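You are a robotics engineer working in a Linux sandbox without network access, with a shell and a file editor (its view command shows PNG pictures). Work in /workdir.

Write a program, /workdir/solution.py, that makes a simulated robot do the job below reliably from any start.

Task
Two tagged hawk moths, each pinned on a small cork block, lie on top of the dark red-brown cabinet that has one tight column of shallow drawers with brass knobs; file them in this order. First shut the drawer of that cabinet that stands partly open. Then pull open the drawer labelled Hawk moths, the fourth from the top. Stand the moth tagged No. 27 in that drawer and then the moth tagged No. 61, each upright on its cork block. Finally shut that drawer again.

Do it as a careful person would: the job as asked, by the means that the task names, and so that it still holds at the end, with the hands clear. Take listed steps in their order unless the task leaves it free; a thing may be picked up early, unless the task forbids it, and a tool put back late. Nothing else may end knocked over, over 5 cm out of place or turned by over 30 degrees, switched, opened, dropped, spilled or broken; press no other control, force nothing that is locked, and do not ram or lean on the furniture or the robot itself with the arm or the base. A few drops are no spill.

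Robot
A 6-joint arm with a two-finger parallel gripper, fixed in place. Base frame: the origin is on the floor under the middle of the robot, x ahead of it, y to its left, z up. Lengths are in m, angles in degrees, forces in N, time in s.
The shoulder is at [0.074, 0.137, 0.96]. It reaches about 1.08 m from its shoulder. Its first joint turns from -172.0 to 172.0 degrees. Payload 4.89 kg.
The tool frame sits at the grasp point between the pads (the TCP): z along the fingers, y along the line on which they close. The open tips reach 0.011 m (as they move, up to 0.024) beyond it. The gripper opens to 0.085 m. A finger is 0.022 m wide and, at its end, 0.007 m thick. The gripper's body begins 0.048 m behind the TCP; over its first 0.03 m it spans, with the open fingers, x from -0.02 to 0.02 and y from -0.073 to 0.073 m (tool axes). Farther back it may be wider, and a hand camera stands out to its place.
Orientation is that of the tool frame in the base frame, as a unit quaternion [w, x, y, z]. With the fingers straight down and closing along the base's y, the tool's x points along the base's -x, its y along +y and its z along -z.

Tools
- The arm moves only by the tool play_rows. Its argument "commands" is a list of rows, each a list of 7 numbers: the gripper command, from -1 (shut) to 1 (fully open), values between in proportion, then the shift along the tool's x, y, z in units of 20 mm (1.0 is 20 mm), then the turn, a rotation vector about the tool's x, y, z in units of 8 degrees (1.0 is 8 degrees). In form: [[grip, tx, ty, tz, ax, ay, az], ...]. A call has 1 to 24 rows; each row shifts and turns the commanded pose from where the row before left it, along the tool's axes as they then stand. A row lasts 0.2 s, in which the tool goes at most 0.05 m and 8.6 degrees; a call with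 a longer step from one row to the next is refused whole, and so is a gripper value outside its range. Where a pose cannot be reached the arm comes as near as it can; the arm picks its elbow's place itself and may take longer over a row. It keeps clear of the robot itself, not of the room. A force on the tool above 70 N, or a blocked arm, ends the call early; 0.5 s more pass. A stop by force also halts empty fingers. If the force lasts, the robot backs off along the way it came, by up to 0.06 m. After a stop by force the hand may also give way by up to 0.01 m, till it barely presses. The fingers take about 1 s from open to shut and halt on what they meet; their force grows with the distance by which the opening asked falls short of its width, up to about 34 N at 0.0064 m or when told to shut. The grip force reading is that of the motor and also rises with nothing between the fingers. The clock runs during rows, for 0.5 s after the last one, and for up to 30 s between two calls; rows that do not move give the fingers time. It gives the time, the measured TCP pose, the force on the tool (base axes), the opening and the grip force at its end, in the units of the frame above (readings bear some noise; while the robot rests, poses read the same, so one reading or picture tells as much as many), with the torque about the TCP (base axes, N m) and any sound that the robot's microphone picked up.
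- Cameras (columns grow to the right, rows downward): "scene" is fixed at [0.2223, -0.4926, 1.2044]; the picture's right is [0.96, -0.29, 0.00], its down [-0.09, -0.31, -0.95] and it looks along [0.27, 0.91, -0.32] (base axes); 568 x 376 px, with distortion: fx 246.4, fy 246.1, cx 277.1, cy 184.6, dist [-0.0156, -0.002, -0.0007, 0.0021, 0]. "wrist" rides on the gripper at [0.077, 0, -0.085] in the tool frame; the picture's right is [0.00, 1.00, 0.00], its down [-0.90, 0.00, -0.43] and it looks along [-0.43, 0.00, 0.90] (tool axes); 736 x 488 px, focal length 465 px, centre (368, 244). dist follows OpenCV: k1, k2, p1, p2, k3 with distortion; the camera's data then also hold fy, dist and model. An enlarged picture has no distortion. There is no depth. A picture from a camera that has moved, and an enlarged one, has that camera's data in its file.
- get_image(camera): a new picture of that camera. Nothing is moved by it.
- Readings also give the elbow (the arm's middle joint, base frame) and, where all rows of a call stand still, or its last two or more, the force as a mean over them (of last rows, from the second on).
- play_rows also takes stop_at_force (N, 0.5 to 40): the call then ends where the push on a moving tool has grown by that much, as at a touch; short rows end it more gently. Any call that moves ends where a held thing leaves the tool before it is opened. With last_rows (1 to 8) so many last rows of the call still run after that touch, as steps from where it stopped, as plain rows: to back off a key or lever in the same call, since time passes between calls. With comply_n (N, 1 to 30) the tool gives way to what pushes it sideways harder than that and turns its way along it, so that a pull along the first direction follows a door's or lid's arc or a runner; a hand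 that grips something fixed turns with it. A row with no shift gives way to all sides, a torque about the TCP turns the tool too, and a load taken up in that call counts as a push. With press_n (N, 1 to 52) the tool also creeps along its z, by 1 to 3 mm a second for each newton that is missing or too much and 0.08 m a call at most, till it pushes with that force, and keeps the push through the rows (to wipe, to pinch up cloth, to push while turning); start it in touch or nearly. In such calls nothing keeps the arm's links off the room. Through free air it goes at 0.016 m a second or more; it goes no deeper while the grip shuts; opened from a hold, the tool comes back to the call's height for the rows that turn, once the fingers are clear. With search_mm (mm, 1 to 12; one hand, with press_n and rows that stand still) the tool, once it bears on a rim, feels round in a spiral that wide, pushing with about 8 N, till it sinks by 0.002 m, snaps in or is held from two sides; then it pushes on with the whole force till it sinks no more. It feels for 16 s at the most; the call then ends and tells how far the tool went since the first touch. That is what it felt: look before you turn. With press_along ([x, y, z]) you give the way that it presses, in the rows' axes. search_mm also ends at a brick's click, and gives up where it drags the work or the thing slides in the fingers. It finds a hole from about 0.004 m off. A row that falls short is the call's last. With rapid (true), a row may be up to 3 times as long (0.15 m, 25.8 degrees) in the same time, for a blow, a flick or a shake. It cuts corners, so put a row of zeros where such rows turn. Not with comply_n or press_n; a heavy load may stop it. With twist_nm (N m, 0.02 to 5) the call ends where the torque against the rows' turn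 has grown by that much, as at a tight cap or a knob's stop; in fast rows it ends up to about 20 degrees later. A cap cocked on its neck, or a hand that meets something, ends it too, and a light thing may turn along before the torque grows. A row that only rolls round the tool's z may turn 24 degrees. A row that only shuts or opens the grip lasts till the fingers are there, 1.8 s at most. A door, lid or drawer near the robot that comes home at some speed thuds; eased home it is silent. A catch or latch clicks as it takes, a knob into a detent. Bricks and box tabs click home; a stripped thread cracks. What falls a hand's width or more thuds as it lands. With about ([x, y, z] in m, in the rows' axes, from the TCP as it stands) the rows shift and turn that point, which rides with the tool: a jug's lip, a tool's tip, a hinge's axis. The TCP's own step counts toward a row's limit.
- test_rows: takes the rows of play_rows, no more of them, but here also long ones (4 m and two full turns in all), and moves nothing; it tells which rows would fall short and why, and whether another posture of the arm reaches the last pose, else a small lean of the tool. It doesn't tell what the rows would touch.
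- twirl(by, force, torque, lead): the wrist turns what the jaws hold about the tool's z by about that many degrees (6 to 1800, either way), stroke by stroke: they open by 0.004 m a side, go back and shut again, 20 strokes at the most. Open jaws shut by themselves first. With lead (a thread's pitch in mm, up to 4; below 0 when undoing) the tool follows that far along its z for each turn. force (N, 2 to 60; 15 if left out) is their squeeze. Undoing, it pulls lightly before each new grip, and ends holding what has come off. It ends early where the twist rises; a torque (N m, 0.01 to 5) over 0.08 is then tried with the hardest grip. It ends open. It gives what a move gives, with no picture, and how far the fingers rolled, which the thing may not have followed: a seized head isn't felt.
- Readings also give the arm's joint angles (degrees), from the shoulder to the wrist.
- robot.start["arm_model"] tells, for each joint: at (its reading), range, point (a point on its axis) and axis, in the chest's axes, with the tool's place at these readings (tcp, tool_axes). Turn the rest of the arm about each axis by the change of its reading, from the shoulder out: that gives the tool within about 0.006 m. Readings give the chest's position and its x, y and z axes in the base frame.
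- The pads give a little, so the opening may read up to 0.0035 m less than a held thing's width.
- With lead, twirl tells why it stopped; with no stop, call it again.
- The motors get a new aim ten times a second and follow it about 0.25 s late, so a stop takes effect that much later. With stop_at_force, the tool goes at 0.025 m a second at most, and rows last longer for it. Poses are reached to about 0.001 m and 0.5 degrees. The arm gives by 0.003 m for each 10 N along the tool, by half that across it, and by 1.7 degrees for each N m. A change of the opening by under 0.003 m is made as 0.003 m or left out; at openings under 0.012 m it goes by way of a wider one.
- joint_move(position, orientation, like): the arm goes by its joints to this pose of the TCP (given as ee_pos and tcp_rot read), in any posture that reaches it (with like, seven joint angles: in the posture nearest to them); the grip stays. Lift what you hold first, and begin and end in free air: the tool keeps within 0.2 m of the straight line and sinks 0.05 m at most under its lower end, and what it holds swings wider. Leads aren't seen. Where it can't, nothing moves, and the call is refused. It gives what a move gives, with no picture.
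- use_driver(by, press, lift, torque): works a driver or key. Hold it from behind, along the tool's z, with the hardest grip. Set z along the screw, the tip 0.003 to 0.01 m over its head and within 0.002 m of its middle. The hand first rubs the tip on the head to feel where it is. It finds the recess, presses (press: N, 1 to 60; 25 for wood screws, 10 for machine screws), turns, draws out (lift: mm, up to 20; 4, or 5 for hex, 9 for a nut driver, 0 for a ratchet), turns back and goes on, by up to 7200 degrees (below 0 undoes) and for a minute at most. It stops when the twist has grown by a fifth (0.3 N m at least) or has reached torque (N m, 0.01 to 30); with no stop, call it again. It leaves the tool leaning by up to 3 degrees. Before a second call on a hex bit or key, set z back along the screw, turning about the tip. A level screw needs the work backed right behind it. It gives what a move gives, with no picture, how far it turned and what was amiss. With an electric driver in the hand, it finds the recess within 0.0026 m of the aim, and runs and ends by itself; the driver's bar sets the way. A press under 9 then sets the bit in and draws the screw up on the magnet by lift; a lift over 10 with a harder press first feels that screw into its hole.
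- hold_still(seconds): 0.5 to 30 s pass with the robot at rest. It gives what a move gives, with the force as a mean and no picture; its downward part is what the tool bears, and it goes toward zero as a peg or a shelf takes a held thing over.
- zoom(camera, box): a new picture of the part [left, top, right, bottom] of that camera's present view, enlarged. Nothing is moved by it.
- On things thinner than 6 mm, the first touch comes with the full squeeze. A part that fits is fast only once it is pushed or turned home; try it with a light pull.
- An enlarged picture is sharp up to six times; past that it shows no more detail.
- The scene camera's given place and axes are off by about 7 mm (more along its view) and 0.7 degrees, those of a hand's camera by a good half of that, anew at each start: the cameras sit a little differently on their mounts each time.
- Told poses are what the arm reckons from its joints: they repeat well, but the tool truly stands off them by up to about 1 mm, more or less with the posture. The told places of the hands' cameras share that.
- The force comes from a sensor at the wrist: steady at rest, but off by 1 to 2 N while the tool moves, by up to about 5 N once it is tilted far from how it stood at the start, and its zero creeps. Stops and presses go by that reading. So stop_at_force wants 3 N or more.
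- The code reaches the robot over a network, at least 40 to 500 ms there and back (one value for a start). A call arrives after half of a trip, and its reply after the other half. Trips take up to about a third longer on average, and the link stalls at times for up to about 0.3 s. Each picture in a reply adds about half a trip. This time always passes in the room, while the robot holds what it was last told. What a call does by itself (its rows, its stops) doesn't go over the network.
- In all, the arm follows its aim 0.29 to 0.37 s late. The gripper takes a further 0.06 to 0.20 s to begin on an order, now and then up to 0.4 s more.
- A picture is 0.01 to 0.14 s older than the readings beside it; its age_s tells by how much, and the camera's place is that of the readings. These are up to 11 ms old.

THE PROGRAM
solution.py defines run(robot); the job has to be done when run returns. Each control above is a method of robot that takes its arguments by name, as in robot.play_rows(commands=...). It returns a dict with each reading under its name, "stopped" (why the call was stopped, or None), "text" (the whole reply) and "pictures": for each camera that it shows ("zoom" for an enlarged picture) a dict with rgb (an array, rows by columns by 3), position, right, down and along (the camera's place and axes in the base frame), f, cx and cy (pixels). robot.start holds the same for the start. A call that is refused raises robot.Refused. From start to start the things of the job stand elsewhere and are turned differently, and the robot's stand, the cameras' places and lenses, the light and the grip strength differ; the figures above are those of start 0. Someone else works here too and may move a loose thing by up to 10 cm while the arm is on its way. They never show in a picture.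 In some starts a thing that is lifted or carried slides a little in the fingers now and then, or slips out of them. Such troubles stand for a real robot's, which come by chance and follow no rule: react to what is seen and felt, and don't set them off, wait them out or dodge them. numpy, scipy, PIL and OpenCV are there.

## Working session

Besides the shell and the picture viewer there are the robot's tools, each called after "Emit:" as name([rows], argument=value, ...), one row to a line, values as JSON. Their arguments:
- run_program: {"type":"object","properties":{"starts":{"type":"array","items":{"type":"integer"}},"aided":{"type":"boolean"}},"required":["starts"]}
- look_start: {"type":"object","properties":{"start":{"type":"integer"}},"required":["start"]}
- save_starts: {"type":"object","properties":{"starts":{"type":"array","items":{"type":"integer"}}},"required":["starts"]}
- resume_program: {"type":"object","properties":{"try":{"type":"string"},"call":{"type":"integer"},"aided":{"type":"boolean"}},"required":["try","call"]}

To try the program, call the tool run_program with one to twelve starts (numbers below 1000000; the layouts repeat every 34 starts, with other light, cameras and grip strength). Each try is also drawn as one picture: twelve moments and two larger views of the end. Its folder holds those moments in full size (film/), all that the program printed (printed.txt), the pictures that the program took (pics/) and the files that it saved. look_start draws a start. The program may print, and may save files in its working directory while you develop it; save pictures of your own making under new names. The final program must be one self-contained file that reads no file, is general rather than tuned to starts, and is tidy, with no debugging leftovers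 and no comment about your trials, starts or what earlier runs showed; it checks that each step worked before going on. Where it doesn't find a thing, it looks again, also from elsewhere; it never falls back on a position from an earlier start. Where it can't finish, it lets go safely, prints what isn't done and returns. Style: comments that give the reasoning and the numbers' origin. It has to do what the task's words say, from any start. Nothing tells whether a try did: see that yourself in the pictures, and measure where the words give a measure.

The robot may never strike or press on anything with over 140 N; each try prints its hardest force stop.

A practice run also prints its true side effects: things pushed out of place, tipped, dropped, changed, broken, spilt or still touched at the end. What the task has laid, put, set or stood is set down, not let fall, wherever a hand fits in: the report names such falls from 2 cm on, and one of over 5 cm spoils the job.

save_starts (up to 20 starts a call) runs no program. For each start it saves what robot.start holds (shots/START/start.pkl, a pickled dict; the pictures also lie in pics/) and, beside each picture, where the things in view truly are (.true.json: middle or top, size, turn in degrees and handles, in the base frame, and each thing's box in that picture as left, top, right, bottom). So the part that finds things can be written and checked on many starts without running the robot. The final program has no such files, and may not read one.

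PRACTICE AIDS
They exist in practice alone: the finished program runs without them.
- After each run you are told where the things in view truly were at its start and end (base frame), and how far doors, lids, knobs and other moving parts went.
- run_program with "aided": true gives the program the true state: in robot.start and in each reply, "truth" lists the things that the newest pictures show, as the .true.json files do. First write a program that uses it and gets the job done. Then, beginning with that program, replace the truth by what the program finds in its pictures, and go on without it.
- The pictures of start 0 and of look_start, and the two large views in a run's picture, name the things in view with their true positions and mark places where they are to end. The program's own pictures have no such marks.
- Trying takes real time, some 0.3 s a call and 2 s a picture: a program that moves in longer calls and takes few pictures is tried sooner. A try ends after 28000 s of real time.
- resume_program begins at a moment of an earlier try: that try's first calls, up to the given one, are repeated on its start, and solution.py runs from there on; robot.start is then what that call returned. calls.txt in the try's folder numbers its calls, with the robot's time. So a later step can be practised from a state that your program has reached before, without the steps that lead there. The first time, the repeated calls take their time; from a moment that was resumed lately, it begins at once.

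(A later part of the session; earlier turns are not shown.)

View /workdir/dev/t.png

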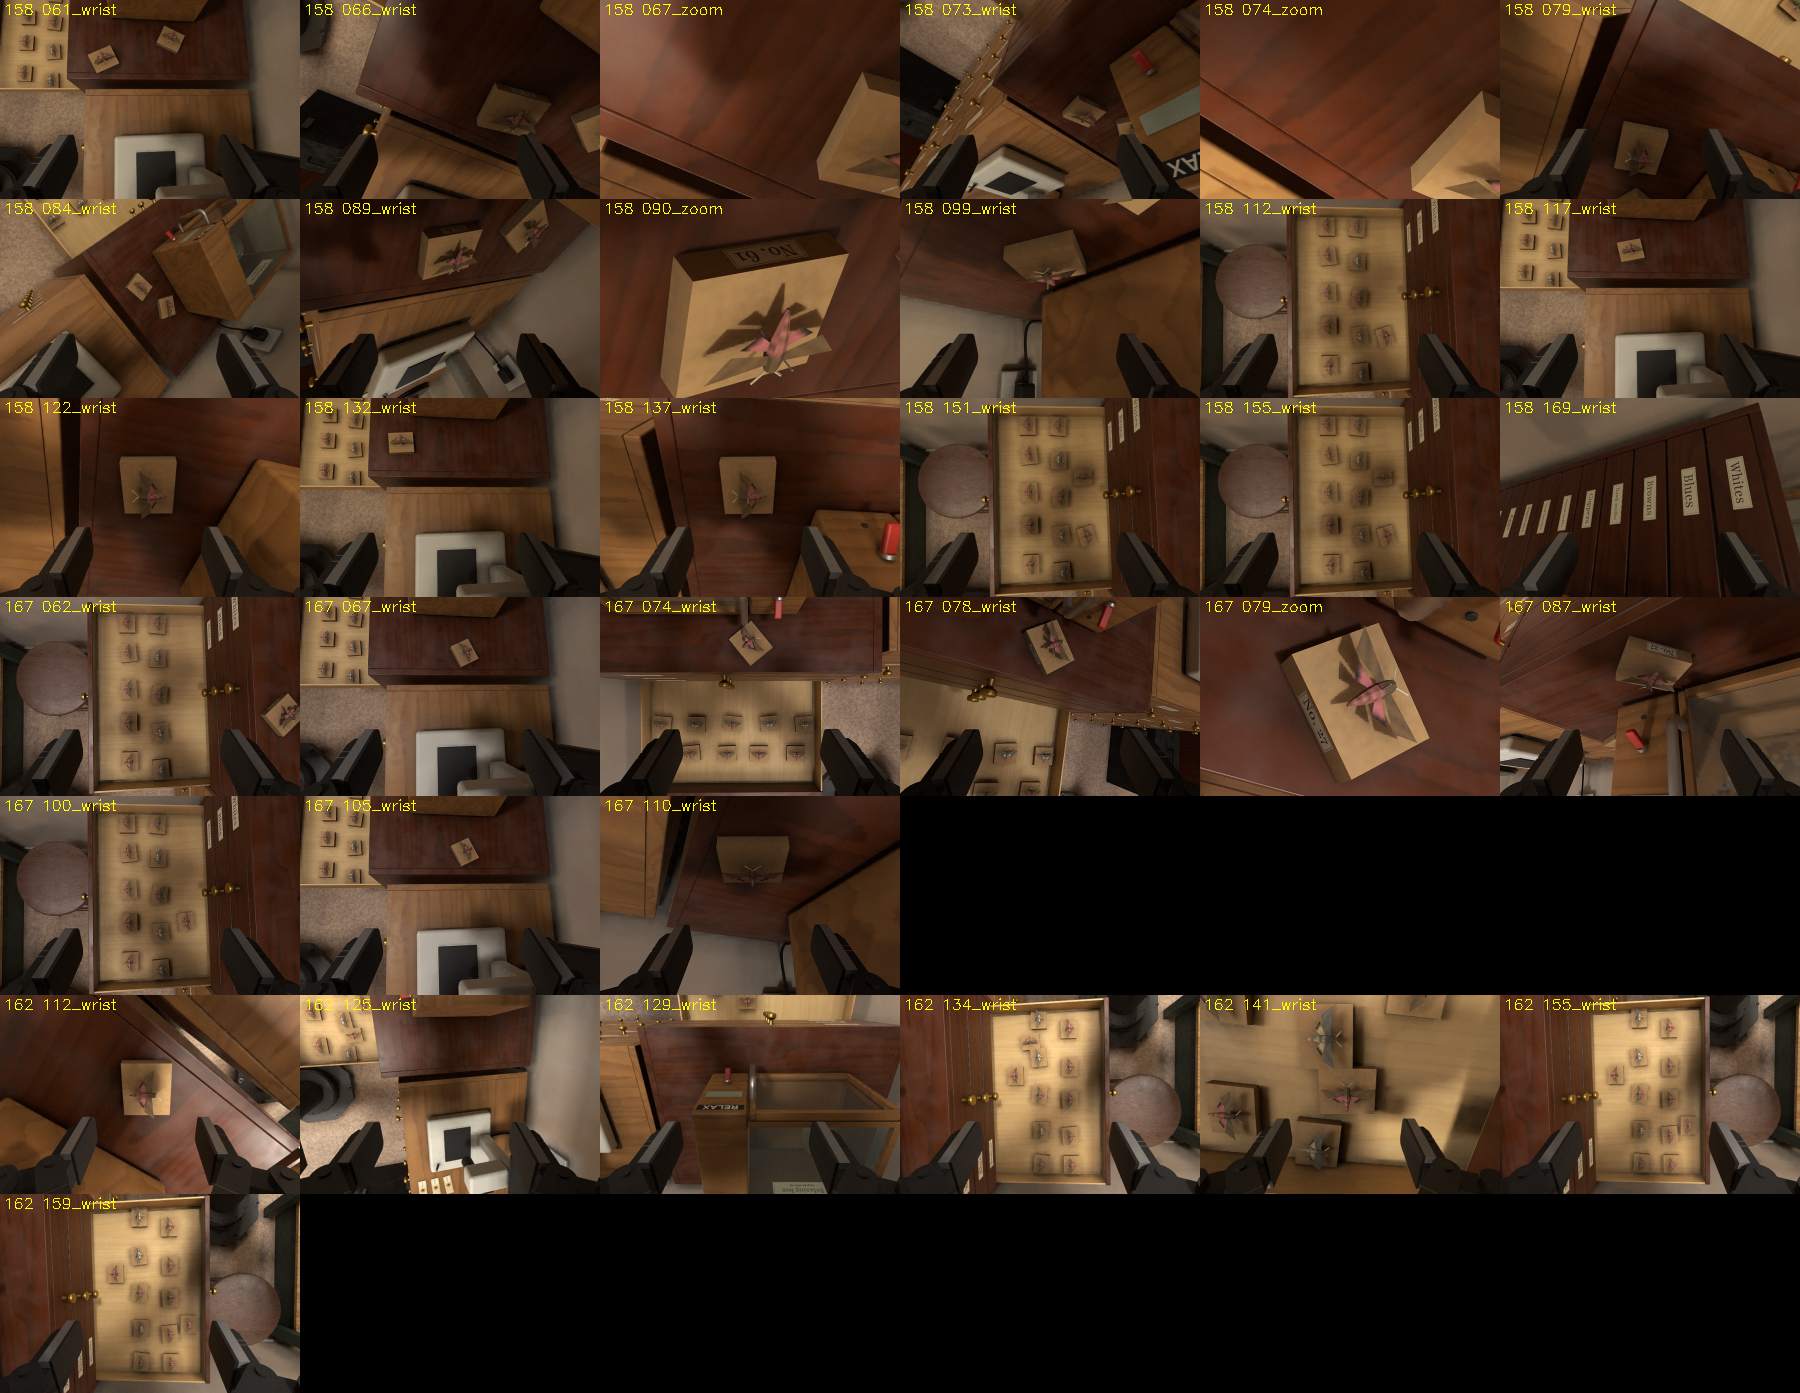

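Emit:
run_program(starts=[170,171,172,173,176,177,178,180,181,198,200])

```text
start 170: the program ran to its end; ended at 250 s after 114 calls; force stops 0; side effects: none; picture: runs/020_start170/film.png
truly, at the start (base frame, m): browns drawer middle [0.965, -0.004, 0.691], slid to 0.12 (shut 0.0, open 0.346); hawk moths drawer middle [1.05, -0.088, 0.625], slid to 0.0 (shut 0.0, open 0.346); pinned hawk moth middle [0.764, -0.153, 0.9], turned -112.0 degrees; pinned hawk moth middle [0.829, -0.228, 0.9], turned -54.0 degrees; leg wire middle [0.443, 0.694, 0.822], turned 45.0 degrees; leg wire middle [0.395, 0.708, 0.822], turned 45.0 degrees; clockwork singing bird middle [0.314, 0.767, 0.959], turned -45.0 degrees
truly, at the end (base frame, m): browns drawer middle [1.05, -0.088, 0.691], slid to -0.0 (shut 0.0, open 0.346); hawk moths drawer middle [1.05, -0.088, 0.625], slid to -0.0 (shut 0.0, open 0.346); pinned hawk moth middle [1.178, -0.102, 0.626], turned -45.0 degrees; pinned hawk moth middle [0.973, 0.018, 0.626], turned 45.0 degrees; relaxing chamber door middle [1.032, 0.008, 0.982], turned to 0.0 degrees (shut 0.0, open 110.0); whites drawer middle [1.05, -0.088, 0.823], slid to 0.0 (shut 0.0, open 0.346); blues drawer middle [1.05, -0.088, 0.757], slid to 0.0 (shut 0.0, open 0.346); coppers drawer middle [1.05, -0.088, 0.559], slid to 0.0 (shut 0.0, open 0.346); relaxing chamber middle [1.08, -0.09, 0.978], turned -135.0 degrees; glass water dish middle [1.18, -0.056, 0.922], turned -135.0 degrees
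truly, parts that move: browns drawer slides from 0 (shut) to 346 (open) mm: 120 at the start, -0 to 120 on the way, -0 at the end; hawk moths drawer slides from 0 (shut) to 346 (open) mm: 0 at the start, 0 to 333 on the way, -0 at the end; screen microscope lamp turns from 0 (shut) to 50 (open) degrees: -0 at the start, -0 to -0 on the way, -0 at the end; screen microscope focus turns from 0 (shut) to 180 (open) degrees: 0 at the start, 0 to 0 on the way, 0 at the end; relaxing chamber switch turns from 0 (shut) to 50 (open) degrees: -0 at the start, -0 to -0 on the way, -0 at the end; relaxing chamber door turns from 0 (shut) to 110 (open) degrees: 0 at the start, 0 to 0 on the way, 0 at the end; whites drawer slides from 0 (shut) to 346 (open) mm: 0 at the start, 0 to 0 on the way, 0 at the end; blues drawer slides from 0 (shut) to 346 (open) mm: 0 at the start, 0 to 0 on the way, 0 at the end
Both moths are filed and the drawers are shut.

start 171: the program ran to its end; ended at 252 s after 118 calls; force stops 0; side effects: none; picture: runs/020_start171/film.png
truly, at the start (base frame, m): browns drawer middle [0.73, -0.735, 0.691], slid to 0.12 (shut 0.0, open 0.346); hawk moths drawer middle [0.73, -0.855, 0.625], slid to 0.0 (shut 0.0, open 0.346); pinned hawk moth middle [0.662, -0.704, 0.9], turned -58.0 degrees; pinned hawk moth middle [0.508, -0.849, 0.9], turned -58.0 degrees; cordless feather dryer switch middle [0.574, 0.17, 1.011], turned to -0.0 degrees (shut 0.0, open 50.0)
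truly, at the end (base frame, m): browns drawer middle [0.73, -0.855, 0.691], slid to -0.0 (shut 0.0, open 0.346); hawk moths drawer middle [0.73, -0.855, 0.625], slid to -0.0 (shut 0.0, open 0.346); pinned hawk moth middle [0.67, -0.967, 0.626], turned -90.0 degrees; relaxing chamber switch middle [0.64, -0.756, 0.947], turned to -0.0 degrees (shut 0.0, open 50.0); relaxing chamber door middle [0.785, -0.774, 0.982], turned to 0.0 degrees (shut 0.0, open 110.0); pinned hawk moth middle [0.862, -0.799, 0.626], turned -175.0 degrees; whites drawer middle [0.73, -0.855, 0.823], slid to 0.0 (shut 0.0, open 0.346); blues drawer middle [0.73, -0.855, 0.757], slid to 0.0 (shut 0.0, open 0.346); pinned hawk moth middle [0.953, -0.797, 0.626], turned 179.0 degrees; coppers drawer middle [0.73, -0.855, 0.559], slid to 0.0 (shut 0.0, open 0.346); relaxing chamber middle [0.75, -0.877, 0.978], turned 180.0 degrees; glass water dish middle [0.845, -0.924, 0.922], turned 180.0 degrees
truly, parts that move: browns drawer slides from 0 (shut) to 346 (open) mm: 120 at the start, -0 to 120 on the way, -0 at the end; hawk moths drawer slides from 0 (shut) to 346 (open) mm: 0 at the start, 0 to 332.5 on the way, -0 at the end; cordless feather dryer switch turns from 0 (shut) to 50 (open) degrees: -0 at the start, -0 to -0 on the way, -0 at the end; relaxing chamber switch turns from 0 (shut) to 50 (open) degrees: -0 at the start, -0 to -0 on the way, -0 at the end; relaxing chamber door turns from 0 (shut) to 110 (open) degrees: 0 at the start, 0 to 0 on the way, 0 at the end; whites drawer slides from 0 (shut) to 346 (open) mm: 0 at the start, 0 to 0 on the way, 0 at the end; blues drawer slides from 0 (shut) to 346 (open) mm: 0 at the start, 0 to 0 on the way, 0 at the end; coppers drawer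 slides from 0 (shut) to 346 (open) mm: 0 at the start, 0 to 0 on the way, 0 at the end
Both moths are filed and the drawers are shut.

start 172: the program ran to its end; ended at 245 s after 119 calls; force stops 0; side effects: none; picture: runs/020_start172/film.png
truly, at the start (base frame, m): browns drawer middle [0.73, -0.735, 0.691], slid to 0.12 (shut 0.0, open 0.346); hawk moths drawer middle [0.73, -0.855, 0.625], slid to 0.0 (shut 0.0, open 0.346); pinned hawk moth middle [0.731, -0.722, 0.9], turned 160.0 degrees; pinned hawk moth middle [0.518, -0.81, 0.9], turned 24.0 degrees
truly, at the end (base frame, m): browns drawer middle [0.73, -0.855, 0.691], slid to -0.0 (shut 0.0, open 0.346); hawk moths drawer middle [0.73, -0.855, 0.625], slid to -0.0 (shut 0.0, open 0.346); pinned hawk moth middle [0.631, -0.96, 0.626], turned -179.0 degrees; relaxing chamber door middle [0.785, -0.774, 0.982], turned to 0.0 degrees (shut 0.0, open 110.0); whites drawer middle [0.73, -0.855, 0.823], slid to 0.0 (shut 0.0, open 0.346); blues drawer middle [0.73, -0.855, 0.757], slid to 0.0 (shut 0.0, open 0.346); coppers drawer middle [0.73, -0.855, 0.559], slid to 0.0 (shut 0.0, open 0.346); relaxing chamber middle [0.75, -0.877, 0.978], turned -180.0 degrees; glass water dish middle [0.845, -0.924, 0.922], turned 180.0 degrees
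truly, parts that move: browns drawer slides from 0 (shut) to 346 (open) mm: 120 at the start, -0 to 120 on the way, -0 at the end; hawk moths drawer slides from 0 (shut) to 346 (open) mm: 0 at the start, 0 to 332.6 on the way, -0 at the end; cordless feather dryer switch turns from 0 (shut) to 50 (open) degrees: -0 at the start, -0 to -0 on the way, -0 at the end; relaxing chamber door turns from 0 (shut) to 110 (open) degrees: 0 at the start, 0 to 0 on the way, 0 at the end; whites drawer slides from 0 (shut) to 346 (open) mm: 0 at the start, 0 to 0 on the way, 0 at the end; blues drawer slides from 0 (shut) to 346 (open) mm: 0 at the start, 0 to 0 on the way, 0 at the end; coppers drawer slides from 0 (shut) to 346 (open) mm: 0 at the start, 0 to 0 on the way, 0 at the end; ground beetles drawer slides from 0 (shut) to 346 (open) mm: 0 at the start, 0 to 0 on the way, 0 at the end
Both moths are filed and the drawers are shut.

start 173: the program ran to its end; ended at 294 s after 121 calls; force stops 0; side effects: none; picture: runs/020_start173/film.png
truly, at the start (base frame, m): browns drawer middle [0.43, -0.535, 0.691], slid to 0.12 (shut 0.0, open 0.346); pinned hawk moth middle [0.424, -0.501, 0.9], turned -54.0 degrees; pinned hawk moth middle [0.23, -0.771, 0.9], turned 29.0 degrees; relaxing chamber switch middle [0.34, -0.556, 0.947], turned to -0.0 degrees (shut 0.0, open 50.0); relaxing chamber door middle [0.485, -0.574, 0.982], turned to 0.0 degrees (shut 0.0, open 110.0); relaxing chamber middle [0.45, -0.677, 0.978], turned -180.0 degrees
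truly, at the end (base frame, m): browns drawer middle [0.43, -0.655, 0.691], slid to -0.0 (shut 0.0, open 0.346); hawk moths drawer middle [0.43, -0.655, 0.625], slid to -0.0 (shut 0.0, open 0.346); pinned hawk moth middle [0.488, -0.74, 0.626], turned -90.0 degrees; relaxing chamber door middle [0.485, -0.574, 0.982], turned to 0.0 degrees (shut 0.0, open 110.0); relaxing chamber switch middle [0.34, -0.556, 0.947], turned to -0.0 degrees (shut 0.0, open 50.0); whites drawer middle [0.43, -0.655, 0.823], slid to 0.0 (shut 0.0, open 0.346); blues drawer middle [0.43, -0.655, 0.757], slid to 0.0 (shut 0.0, open 0.346); relaxing chamber middle [0.45, -0.677, 0.978], turned -180.0 degrees; glass water dish middle [0.545, -0.724, 0.922], turned 180.0 degrees; coppers drawer middle [0.43, -0.655, 0.559], slid to 0.0 (shut 0.0, open 0.346)
truly, parts that move: browns drawer slides from 0 (shut) to 346 (open) mm: 120 at the start, -0 to 120 on the way, -0 at the end; relaxing chamber switch turns from 0 (shut) to 50 (open) degrees: -0 at the start, -0 to -0 on the way, -0 at the end; relaxing chamber door turns from 0 (shut) to 110 (open) degrees: 0 at the start, 0 to 0 on the way, 0 at the end; whites drawer slides from 0 (shut) to 346 (open) mm: 0 at the start, 0 to 0 on the way, 0 at the end; blues drawer slides from 0 (shut) to 346 (open) mm: 0 at the start, 0 to 0 on the way, 0 at the end; duplicates drawer slides from 0 (shut) to 346 (open) mm: 0 at the start, 0 to 0 on the way, 0 at the end; hawk moths drawer slides from 0 (shut) to 346 (open) mm: 0 at the start, 0 to 332.7 on the way, -0 at the end; coppers drawer slides from 0 (shut) to 346 (open) mm: 0 at the start, 0 to 0 on the way, 0 at the end
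Both moths are filed and the drawers are shut.

start 176: the program ran to its end; ended at 268 s after 115 calls; force stops 0; side effects: none; picture: runs/020_start176/film.png
truly, at the start (base frame, m): browns drawer middle [0.78, -0.735, 0.691], slid to 0.12 (shut 0.0, open 0.346); hawk moths drawer middle [0.78, -0.855, 0.625], slid to 0.0 (shut 0.0, open 0.346); pinned hawk moth middle [0.616, -0.715, 0.9], turned -174.0 degrees; pinned hawk moth middle [0.525, -0.861, 0.9], turned -10.0 degrees
truly, at the end (base frame, m): browns drawer middle [0.78, -0.855, 0.691], slid to -0.0 (shut 0.0, open 0.346); hawk moths drawer middle [0.78, -0.855, 0.625], slid to -0.0 (shut 0.0, open 0.346); pinned hawk moth middle [0.62, -0.959, 0.626], turned 0.0 degrees; relaxing chamber door middle [0.835, -0.774, 0.982], turned to 0.0 degrees (shut 0.0, open 110.0); whites drawer middle [0.78, -0.855, 0.823], slid to 0.0 (shut 0.0, open 0.346); blues drawer middle [0.78, -0.855, 0.757], slid to 0.0 (shut 0.0, open 0.346); coppers drawer middle [0.78, -0.855, 0.559], slid to 0.0 (shut 0.0, open 0.346); relaxing chamber middle [0.8, -0.877, 0.978], turned -180.0 degrees; glass water dish middle [0.895, -0.924, 0.922], turned 180.0 degrees
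truly, parts that move: browns drawer slides from 0 (shut) to 346 (open) mm: 120 at the start, -0 to 120 on the way, -0 at the end; hawk moths drawer slides from 0 (shut) to 346 (open) mm: 0 at the start, 0 to 331.7 on the way, -0 at the end; cordless feather dryer switch turns from 0 (shut) to 50 (open) degrees: -0 at the start, -0 to -0 on the way, -0 at the end; relaxing chamber door turns from 0 (shut) to 110 (open) degrees: 0 at the start, 0 to 0 on the way, 0 at the end; relaxing chamber switch turns from 0 (shut) to 50 (open) degrees: -0 at the start, -0 to -0 on the way, -0 at the end; whites drawer slides from 0 (shut) to 346 (open) mm: 0 at the start, 0 to 0 on the way, 0 at the end; blues drawer slides from 0 (shut) to 346 (open) mm: 0 at the start, 0 to 0 on the way, 0 at the end; coppers drawer slides from 0 (shut) to 346 (open) mm: 0 at the start, 0 to 0 on the way, 0 at the end
Both moths are filed and the drawers are shut.

start 177: the program ran to its end; ended at 238 s after 115 calls; force stops 0; side effects: none; picture: runs/020_start177/film.png
truly, at the start (base frame, m): browns drawer middle [0.753, -0.074, 0.691], slid to 0.12 (shut 0.0, open 0.346); pinned hawk moth middle [0.716, -0.306, 0.9], turned -56.0 degrees; pinned hawk moth middle [0.62, -0.303, 0.9], turned 49.0 degrees; relaxing chamber switch middle [0.704, -0.153, 0.947], turned to -0.0 degrees (shut 0.0, open 50.0); relaxing chamber door middle [0.82, -0.063, 0.982], turned to 0.0 degrees (shut 0.0, open 110.0); relaxing chamber middle [0.868, -0.16, 0.978], turned -135.0 degrees; whites drawer middle [0.838, -0.159, 0.823], slid to 0.0 (shut 0.0, open 0.346); pinned butterfly middle [0.579, -0.147, 0.692], turned -136.0 degrees; pinned butterfly middle [0.66,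 -0.07, 0.692], turned -128.0 degrees; blues drawer middle [0.838, -0.159, 0.757], slid to 0.0 (shut 0.0, open 0.346)
truly, at the end (base frame, m): browns drawer middle [0.838, -0.159, 0.691], slid to -0.0 (shut 0.0, open 0.346); hawk moths drawer middle [0.838, -0.159, 0.625], slid to -0.0 (shut 0.0, open 0.346); pinned hawk moth middle [0.872, -0.277, 0.626], turned -135.0 degrees; relaxing chamber door middle [0.82, -0.063, 0.982], turned to 0.0 degrees (shut 0.0, open 110.0); relaxing chamber switch middle [0.704, -0.153, 0.947], turned to -0.0 degrees (shut 0.0, open 50.0); whites drawer middle [0.838, -0.159, 0.823], slid to 0.0 (shut 0.0, open 0.346); blues drawer middle [0.838, -0.159, 0.757], slid to 0.0 (shut 0.0, open 0.346); relaxing chamber middle [0.868, -0.16, 0.978], turned -135.0 degrees; coppers drawer middle [0.838, -0.159, 0.559], slid to 0.0 (shut 0.0, open 0.346)
truly, parts that move: browns drawer slides from 0 (shut) to 346 (open) mm: 120 at the start, -0 to 120 on the way, -0 at the end; relaxing chamber switch turns from 0 (shut) to 50 (open) degrees: -0 at the start, -0 to -0 on the way, -0 at the end; relaxing chamber door turns from 0 (shut) to 110 (open) degrees: 0 at the start, 0 to 0 on the way, 0 at the end; whites drawer slides from 0 (shut) to 346 (open) mm: 0 at the start, 0 to 0 on the way, 0 at the end; blues drawer slides from 0 (shut) to 346 (open) mm: 0 at the start, 0 to 0 on the way, 0 at the end; screen microscope focus turns from 0 (shut) to 180 (open) degrees: 0 at the start, 0 to 0 on the way, 0 at the end; screen microscope lamp turns from 0 (shut) to 50 (open) degrees: -0 at the start, -0 to -0 on the way, -0 at the end; hawk moths drawer slides from 0 (shut) to 346 (open) mm: 0 at the start, 0 to 333.3 on the way,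 -0 at the end
Both moths are filed and the drawers are shut.

start 178: the program ran to its end; ended at 340 s after 149 calls; force stops 0; side effects: none; picture: runs/020_start178/film.png
truly, at the start (base frame, m): browns drawer middle [0.48, -0.585, 0.691], slid to 0.12 (shut 0.0, open 0.346); hawk moths drawer middle [0.48, -0.705, 0.625], slid to 0.0 (shut 0.0, open 0.346); pinned hawk moth middle [0.229, -0.72, 0.9], turned 105.0 degrees; pinned hawk moth middle [0.298, -0.872, 0.9], turned -58.0 degrees; relaxing chamber switch middle [0.39, -0.606, 0.947], turned to -0.0 degrees (shut 0.0, open 50.0); relaxing chamber door middle [0.535, -0.624, 0.982], turned to 0.0 degrees (shut 0.0, open 110.0); relaxing chamber middle [0.5, -0.727, 0.978], turned -180.0 degrees; screen microscope middle [-0.02, -0.734, 1.053], turned -180.0 degrees
truly, at the end (base frame, m): browns drawer middle [0.48, -0.705, 0.691], slid to -0.0 (shut 0.0, open 0.346); hawk moths drawer middle [0.48, -0.705, 0.625], slid to -0.0 (shut 0.0, open 0.346); pinned hawk moth middle [0.421, -0.803, 0.626], turned -180.0 degrees; relaxing chamber door middle [0.535, -0.624, 0.982], turned to 0.0 degrees (shut 0.0, open 110.0); whites drawer middle [0.48, -0.705, 0.823], slid to 0.0 (shut 0.0, open 0.346); blues drawer middle [0.48, -0.705, 0.757], slid to 0.0 (shut 0.0, open 0.346); relaxing chamber middle [0.5, -0.727, 0.978], turned -180.0 degrees; coppers drawer middle [0.48, -0.705, 0.559], slid to 0.0 (shut 0.0, open 0.346)
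truly, parts that move: browns drawer slides from 0 (shut) to 346 (open) mm: 120 at the start, -0 to 120 on the way, -0 at the end; hawk moths drawer slides from 0 (shut) to 346 (open) mm: 0 at the start, 0 to 332 on the way, -0 at the end; relaxing chamber switch turns from 0 (shut) to 50 (open) degrees: -0 at the start, -0 to -0 on the way, -0 at the end; relaxing chamber door turns from 0 (shut) to 110 (open) degrees: 0 at the start, 0 to 0 on the way, 0 at the end; whites drawer slides from 0 (shut) to 346 (open) mm: 0 at the start, 0 to 0 on the way, 0 at the end; blues drawer slides from 0 (shut) to 346 (open) mm: 0 at the start, 0 to 0 on the way, 0 at the end; coppers drawer slides from 0 (shut) to 346 (open) mm: 0 at the start, 0 to 0 on the way, 0 at the end; ground beetles drawer slides from 0 (shut) to 346 (open) mm: 0 at the start, 0 to 0 on the way, 0 at the end
No. 27: the moth slipped out of the fingers; looking again.
No. 61: the moth slipped out of the fingers; looking again.
Both moths are filed and the drawers are shut.

start 180: the program ran to its end; ended at 284 s after 126 calls; force stops 0; side effects: none; picture: runs/020_start180/film.png
truly, at the start (base frame, m): browns drawer middle [0.58, -0.585, 0.691], slid to 0.12 (shut 0.0, open 0.346); pinned hawk moth middle [0.483, -0.557, 0.9], turned -4.0 degrees; pinned hawk moth middle [0.351, -0.829, 0.9], turned -16.0 degrees
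truly, at the end (base frame, m): browns drawer middle [0.58, -0.705, 0.691], slid to -0.0 (shut 0.0, open 0.346); hawk moths drawer middle [0.58, -0.705, 0.625], slid to -0.0 (shut 0.0, open 0.346); pinned hawk moth middle [0.52, -0.802, 0.626], turned 0.0 degrees; relaxing chamber door middle [0.635, -0.624, 0.982], turned to 0.0 degrees (shut 0.0, open 110.0); whites drawer middle [0.58, -0.705, 0.823], slid to 0.0 (shut 0.0, open 0.346); blues drawer middle [0.58, -0.705, 0.757], slid to 0.0 (shut 0.0, open 0.346); relaxing chamber middle [0.6, -0.727, 0.978], turned 180.0 degrees; glass water dish middle [0.695, -0.774, 0.922], turned 180.0 degrees; coppers drawer middle [0.58, -0.705, 0.559], slid to 0.0 (shut 0.0, open 0.346)
truly, parts that move: browns drawer slides from 0 (shut) to 346 (open) mm: 120 at the start, -0 to 120 on the way, -0 at the end; relaxing chamber door turns from 0 (shut) to 110 (open) degrees: 0 at the start, 0 to 0 on the way, 0 at the end; whites drawer slides from 0 (shut) to 346 (open) mm: 0 at the start, 0 to 0 on the way, 0 at the end; blues drawer slides from 0 (shut) to 346 (open) mm: 0 at the start, 0 to 0 on the way, 0 at the end; coppers drawer slides from 0 (shut) to 346 (open) mm: 0 at the start, 0 to 0 on the way, 0 at the end; hawk moths drawer slides from 0 (shut) to 346 (open) mm: 0 at the start, 0 to 332.1 on the way, -0 at the end; ground beetles drawer slides from 0 (shut) to 346 (open) mm: 0 at the start, 0 to 0 on the way, 0 at the end; winding crank turns from 0 (shut) to 360 (open) degrees: 0 at the start, 0 to 0 on the way, 0 at the end
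Both moths are filed and the drawers are shut.

start 181: the program ran to its end; ended at 252 s after 118 calls; force stops 0; side effects: none; picture: runs/020_start181/film.png
truly, at the start (base frame, m): browns drawer middle [0.58, -0.585, 0.691], slid to 0.12 (shut 0.0, open 0.346); hawk moths drawer middle [0.58, -0.705, 0.625], slid to 0.0 (shut 0.0, open 0.346); pinned hawk moth middle [0.397, -0.712, 0.9], turned 80.0 degrees; pinned hawk moth middle [0.499, -0.556, 0.9], turned 81.0 degrees
truly, at the end (base frame, m): browns drawer middle [0.58, -0.705, 0.691], slid to -0.0 (shut 0.0, open 0.346); hawk moths drawer middle [0.58, -0.705, 0.625], slid to -0.0 (shut 0.0, open 0.346); pinned hawk moth middle [0.661, -0.818, 0.626], turned 90.0 degrees; relaxing chamber door middle [0.635, -0.624, 0.982], turned to 0.0 degrees (shut 0.0, open 110.0); whites drawer middle [0.58, -0.705, 0.823], slid to 0.0 (shut 0.0, open 0.346); blues drawer middle [0.58, -0.705, 0.757], slid to 0.0 (shut 0.0, open 0.346); relaxing chamber middle [0.6, -0.727, 0.978], turned -180.0 degrees; glass water dish middle [0.695, -0.774, 0.922], turned 180.0 degrees; coppers drawer middle [0.58, -0.705, 0.559], slid to 0.0 (shut 0.0, open 0.346)
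truly, parts that move: browns drawer slides from 0 (shut) to 346 (open) mm: 120 at the start, -0 to 120 on the way, -0 at the end; hawk moths drawer slides from 0 (shut) to 346 (open) mm: 0 at the start, 0 to 332.9 on the way, -0 at the end; relaxing chamber switch turns from 0 (shut) to 50 (open) degrees: -0 at the start, -0 to -0 on the way, -0 at the end; relaxing chamber door turns from 0 (shut) to 110 (open) degrees: 0 at the start, 0 to 0 on the way, 0 at the end; whites drawer slides from 0 (shut) to 346 (open) mm: 0 at the start, 0 to 0 on the way, 0 at the end; blues drawer slides from 0 (shut) to 346 (open) mm: 0 at the start, 0 to 0 on the way, 0 at the end; coppers drawer slides from 0 (shut) to 346 (open) mm: 0 at the start, 0 to 0 on the way, 0 at the end; ground beetles drawer slides from 0 (shut) to 346 (open) mm: 0 at the start, 0 to 0 on the way, 0 at the end
Both moths are filed and the drawers are shut.

start 198: the program ran to its end; ended at 266 s after 119 calls; force stops 0; side effects: none; picture: runs/020_start198/film.png
truly, at the start (base frame, m): browns drawer middle [0.58, -0.585, 0.691], slid to 0.12 (shut 0.0, open 0.346); pinned hawk moth middle [0.472, -0.572, 0.9], turned -110.0 degrees; pinned hawk moth middle [0.379, -0.785, 0.9], turned -31.0 degrees; screen microscope middle [0.08, -0.734, 1.053], turned -180.0 degrees; relaxing chamber switch middle [0.49, -0.606, 0.947], turned to -0.0 degrees (shut 0.0, open 50.0); relaxing chamber middle [0.6, -0.727, 0.978], turned -180.0 degrees; ammonites drawer middle [0.136, -0.723, 0.788], slid to 0.0 (shut 0.0, open 0.314)
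truly, at the end (base frame, m): browns drawer middle [0.58, -0.705, 0.691], slid to -0.0 (shut 0.0, open 0.346); hawk moths drawer middle [0.58, -0.705, 0.625], slid to -0.0 (shut 0.0, open 0.346); pinned hawk moth middle [0.699, -0.805, 0.626], turned -91.0 degrees; relaxing chamber door middle [0.635, -0.624, 0.982], turned to 0.0 degrees (shut 0.0, open 110.0); whites drawer middle [0.58, -0.705, 0.823], slid to 0.0 (shut 0.0, open 0.346); blues drawer middle [0.58, -0.705, 0.757], slid to 0.0 (shut 0.0, open 0.346); relaxing chamber middle [0.6, -0.727, 0.978], turned -180.0 degrees; pinned hawk moth middle [0.695, -0.727, 0.626], turned 178.0 degrees; pinned hawk moth middle [0.801, -0.728, 0.626], turned 175.0 degrees; coppers drawer middle [0.58, -0.705, 0.559], slid to 0.0 (shut 0.0, open 0.346)
truly, parts that move: browns drawer slides from 0 (shut) to 346 (open) mm: 120 at the start, -0 to 120 on the way, -0 at the end; relaxing chamber switch turns from 0 (shut) to 50 (open) degrees: -0 at the start, -0 to -0 on the way, -0 at the end; ammonites drawer slides from 0 (shut) to 314 (open) mm: 0 at the start, 0 to 0 on the way, 0 at the end; relaxing chamber door turns from 0 (shut) to 110 (open) degrees: 0 at the start, 0 to 0 on the way, 0 at the end; whites drawer slides from 0 (shut) to 346 (open) mm: 0 at the start, 0 to 0 on the way, 0 at the end; blues drawer slides from 0 (shut) to 346 (open) mm: 0 at the start, 0 to 0 on the way, 0 at the end; coppers drawer slides from 0 (shut) to 346 (open) mm: 0 at the start, 0 to 0 on the way, 0 at the end; hawk moths drawer slides from 0 (shut) to 346 (open) mm: 0 at the start, 0 to 333 on the way, -0 at the end
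Both moths are filed and the drawers are shut.

start 200: the program ran to its end; ended at 307 s after 117 calls; force stops 0; side effects: none; picture: runs/020_start200/film.png
truly, at the start (base frame, m): browns drawer middle [0.73, -0.785, 0.691], slid to 0.12 (shut 0.0, open 0.346); hawk moths drawer middle [0.73, -0.905, 0.625], slid to 0.0 (shut 0.0, open 0.346); pinned hawk moth middle [0.755, -0.772, 0.9], turned 169.0 degrees; pinned hawk moth middle [0.482, -0.792, 0.9], turned 83.0 degrees; specimen slide middle [0.05, -0.804, 0.877], turned 180.0 degrees
truly, at the end (base frame, m): browns drawer middle [0.73, -0.905, 0.691], slid to -0.0 (shut 0.0, open 0.346); hawk moths drawer middle [0.73, -0.905, 0.625], slid to -0.0 (shut 0.0, open 0.346); pinned hawk moth middle [0.628, -1.012, 0.626], turned -176.0 degrees; relaxing chamber door middle [0.785, -0.824, 0.982], turned to 0.0 degrees (shut 0.0, open 110.0); blues drawer middle [0.73, -0.905, 0.757], slid to 0.0 (shut 0.0, open 0.346); whites drawer middle [0.73, -0.905, 0.823], slid to 0.0 (shut 0.0, open 0.346); coppers drawer middle [0.73, -0.905, 0.559], slid to 0.0 (shut 0.0, open 0.346); relaxing chamber middle [0.75, -0.927, 0.978], turned -180.0 degrees; glass water dish middle [0.845, -0.974, 0.922], turned 180.0 degrees
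truly, parts that move: browns drawer slides from 0 (shut) to 346 (open) mm: 120 at the start, -0 to 120 on the way, -0 at the end; hawk moths drawer slides from 0 (shut) to 346 (open) mm: 0 at the start, 0 to 332.2 on the way, -0 at the end; relaxing chamber door turns from 0 (shut) to 110 (open) degrees: 0 at the start, 0 to 0 on the way, 0 at the end; relaxing chamber switch turns from 0 (shut) to 50 (open) degrees: -0 at the start, -0 to -0 on the way, -0 at the end; whites drawer slides from 0 (shut) to 346 (open) mm: 0 at the start, 0 to 0 on the way, 0 at the end; blues drawer slides from 0 (shut) to 346 (open) mm: 0 at the start, 0 to 0 on the way, 0 at the end; coppers drawer slides from 0 (shut) to 346 (open) mm: 0 at the start, 0 to 0 on the way, 0 at the end; ground beetles drawer slides from 0 (shut) to 346 (open) mm: 0 at the start, 0 to 0 on the way, 0 at the end
Both moths are filed and the drawers are shut.
```

```bash
cd /workdir; md5sum solution.py dev/final_v5.py; ls runs | tail -30; cd dev; OMP_NUM_THREADS=1 python3 verify.py 020
```

```text
7570227972a2c9c478080d575722b890  solution.py
7570227972a2c9c478080d575722b890  dev/final_v5.py
018_start148
018_start149
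018_start150
018_start151
018_start152
018_start153
018_start154
019_start155
019_start157
019_start158
019_start159
019_start160
019_start161
019_start162
019_start163
019_start167
019_start174
019_start175
019_start179
020_start170
020_start171
020_start172
020_start173
020_start176
020_start177
020_start178
020_start180
020_start181
020_start198
020_start200
```

View /workdir/dev/t.png

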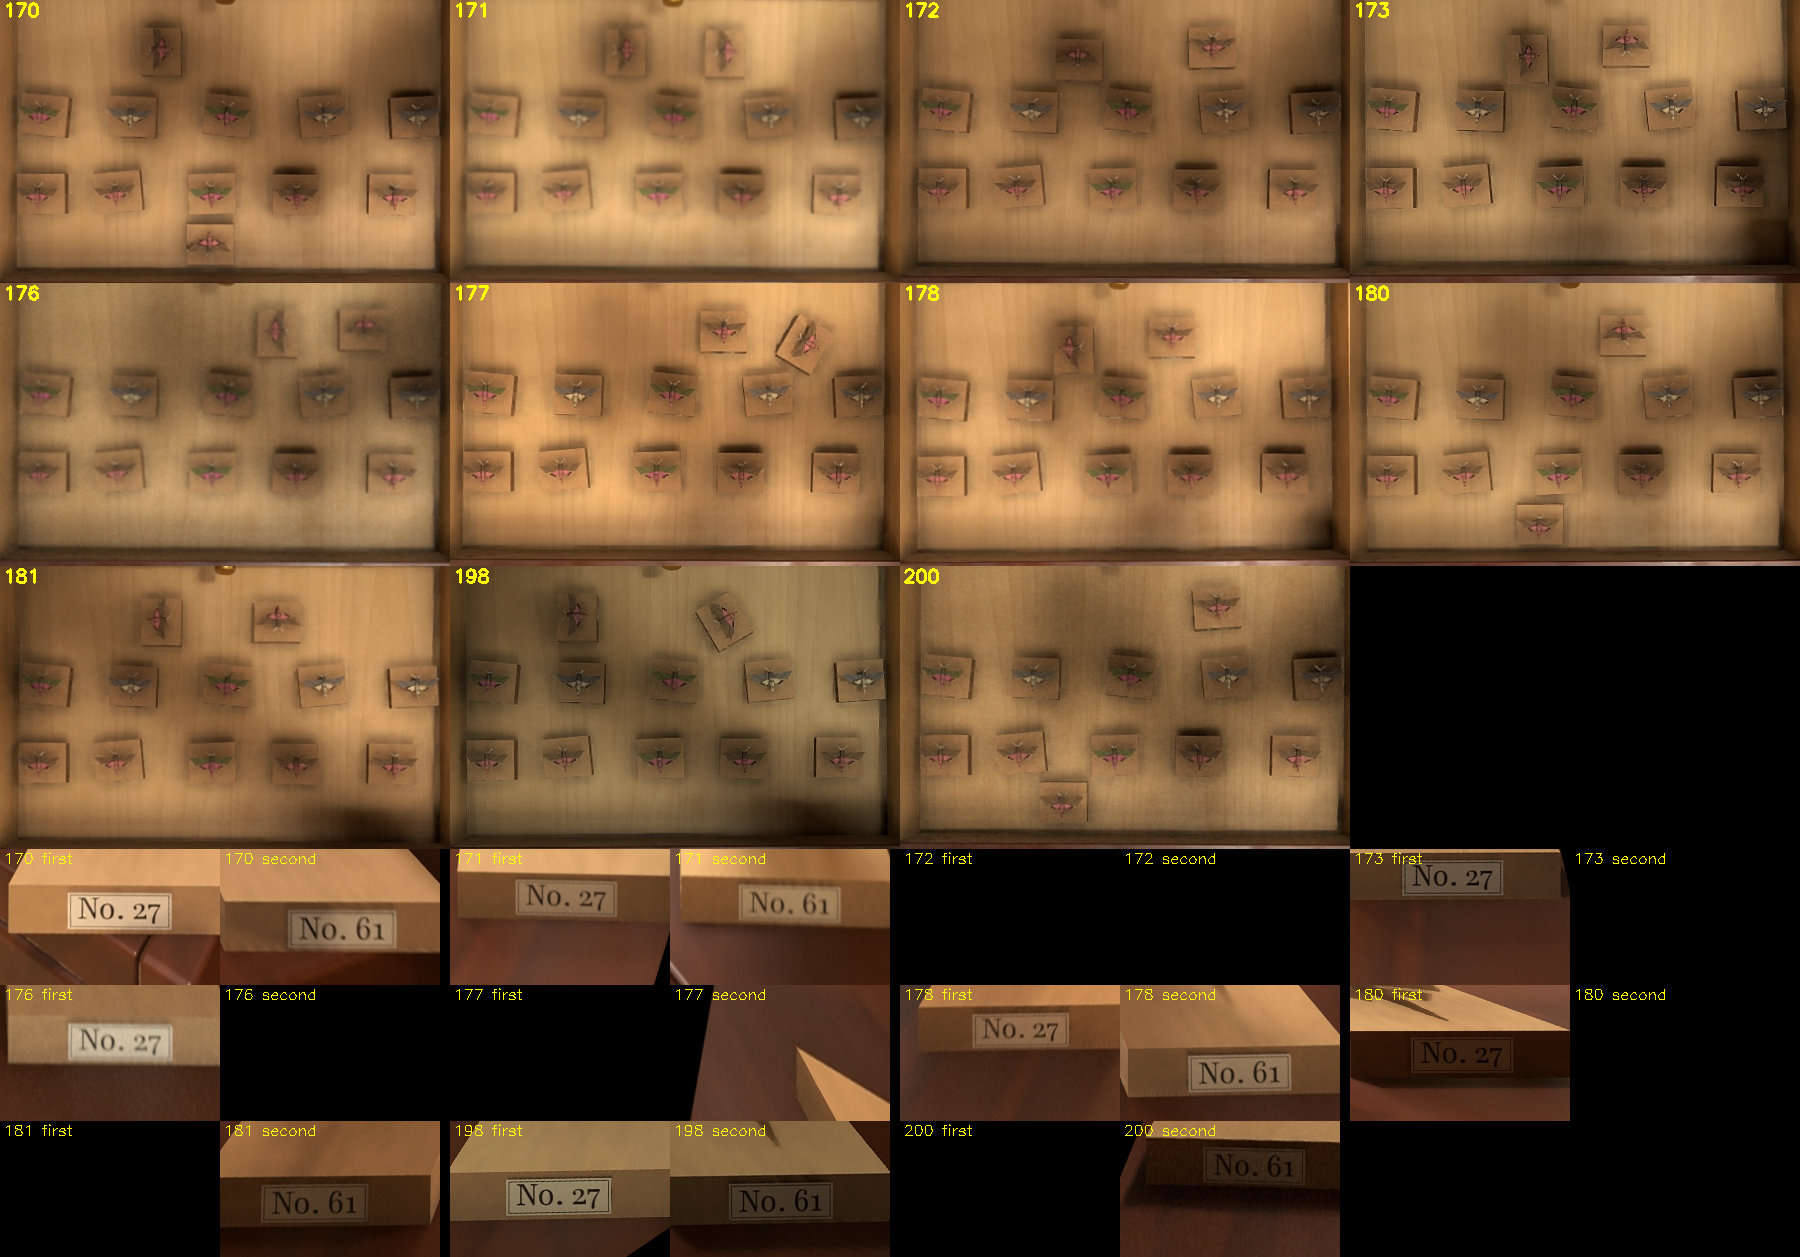

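```bash
cd /workdir/dev; cat verify.py; echo ------; cat t31.py; wc -l ../solution.py; cat ../runs/020_start178/printed.txt
```

```text
"""Sheets for checking runs of the final build: drawer contents at the last look, and tags in order of first pick-up."""
from data import *
drawers,tags=[],[]
for d in sorted(glob.glob(f'../runs/{sys.argv[1]}_start*')):
    s=int(d.split('start')[1]); o,ax,bl=frame(s%34)
    vs=[]
    for f in sorted(glob.glob(d+'/pics/*.png')):
        if '/000_' in f: continue
        v=View(util.load_pic(f),np.eye(3)).place(o,ax,np.zeros(6)); v.file=f; vs.append(v)
    v=vs[-2]   # the last look into the drawer; the very last is at its shut front
    im=bgr(v.colours(sheet(np.array([0,0.145,0.626]),-ALONG,OUT,(0.54,0.34),0.0012)))
    cv2.putText(im,str(s),(3,16),0,0.6,(0,255,255),2); drawers.append(im)
    zooms=[i for i,v in enumerate(vs) if 'zoom' in v.file]
    near=lambda p: int(np.argmin([np.linalg.norm((b.foot-p)[:2]) for b in bl]))
    first=next(v for v in vs[zooms[-1]+1:] if v.eye[2]<1.12)
    R=first.axes@CAMERA_AXES.T; tcp=first.eye-R@CAMERA_AT; taken=near(tcp-back_off(R))
    row=[]
    for want in (taken,1-taken):
        z=[vs[i] for i in zooms if near(vs[i].at_height(vs[i].centre,TOP_Z+0.006))==want]
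        if z:
            v=z[-1]; b=bl[want]; p=v.at_height(v.centre,TOP_Z+0.006); p[2]=TOP_Z
            im=bgr(v.colours(sheet(tag_corners(Block(p,b.yaw)).mean(0),block_axes(b)[:,0],-UP,(0.055,0.034),0.00025)))
        else: im=np.zeros((136,220,3),'u1')
        cv2.putText(im,f'{s} '+('first' if want==taken else 'second'),(3,14),0,0.5,(0,255,255)); row.append(im)
    tags.append(np.hstack(row+[np.zeros((136,10,3),'u1')]))
cv2.imwrite('t.png',np.vstack([util.tile(drawers,4),util.tile(tags,4)]))
------
from data import *
rows=[]
for s in map(int,sys.argv[2:]):
    d=f'../runs/{sys.argv[1]}_start{s}'; o,ax,bl=frame(s%34)
    print(s,'true',[(b.foot[:2].round(3).tolist(),round(b.yaw)) for b in bl])
    fs=[f for f in sorted(glob.glob(d+'/pics/*.png')) if '/000_' not in f]
    z=[i for i,f in enumerate(fs) if 'zoom' in f]; row=[]
    for i in (z+[z[-1]+1,z[-1]+2,z[-1]+3])[:5]:
        v=View(util.load_pic(fs[i]),np.eye(3)).place(o,ax,np.zeros(6)); p=v.at_height(v.centre,TOP_Z+0.006)
        im=cv2.resize(bgr(v.rgb),(360,240),interpolation=cv2.INTER_AREA)
        cv2.putText(im,'%d %s aim %.2f %.2f'%(s,fs[i][-13:-4].strip('/'),*p[:2]),(3,16),0,0.5,(0,255,255)); row.append(im)
    rows+=row+[np.zeros_like(row[0])]*(5-len(row))
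cv2.imwrite('t.png',util.tile(rows,5))
1499 ../solution.py
No. 27: the moth slipped out of the fingers; looking again.
No. 61: the moth slipped out of the fingers; looking again.
Both moths are filed and the drawers are shut.
```

```bash
cd /workdir/dev; OMP_NUM_THREADS=1 python3 t31.py 020 172 177 181 200
```

```text
172 true [([0.001, -0.067], 160), ([-0.212, -0.155], 24)]
177 true [([-0.19, -0.217], -101), ([-0.256, -0.147], 3)]
181 true [([-0.183, -0.207], 80), ([-0.081, -0.051], 81)]
200 true [([0.025, -0.067], 169), ([-0.248, -0.087], 83)]
```

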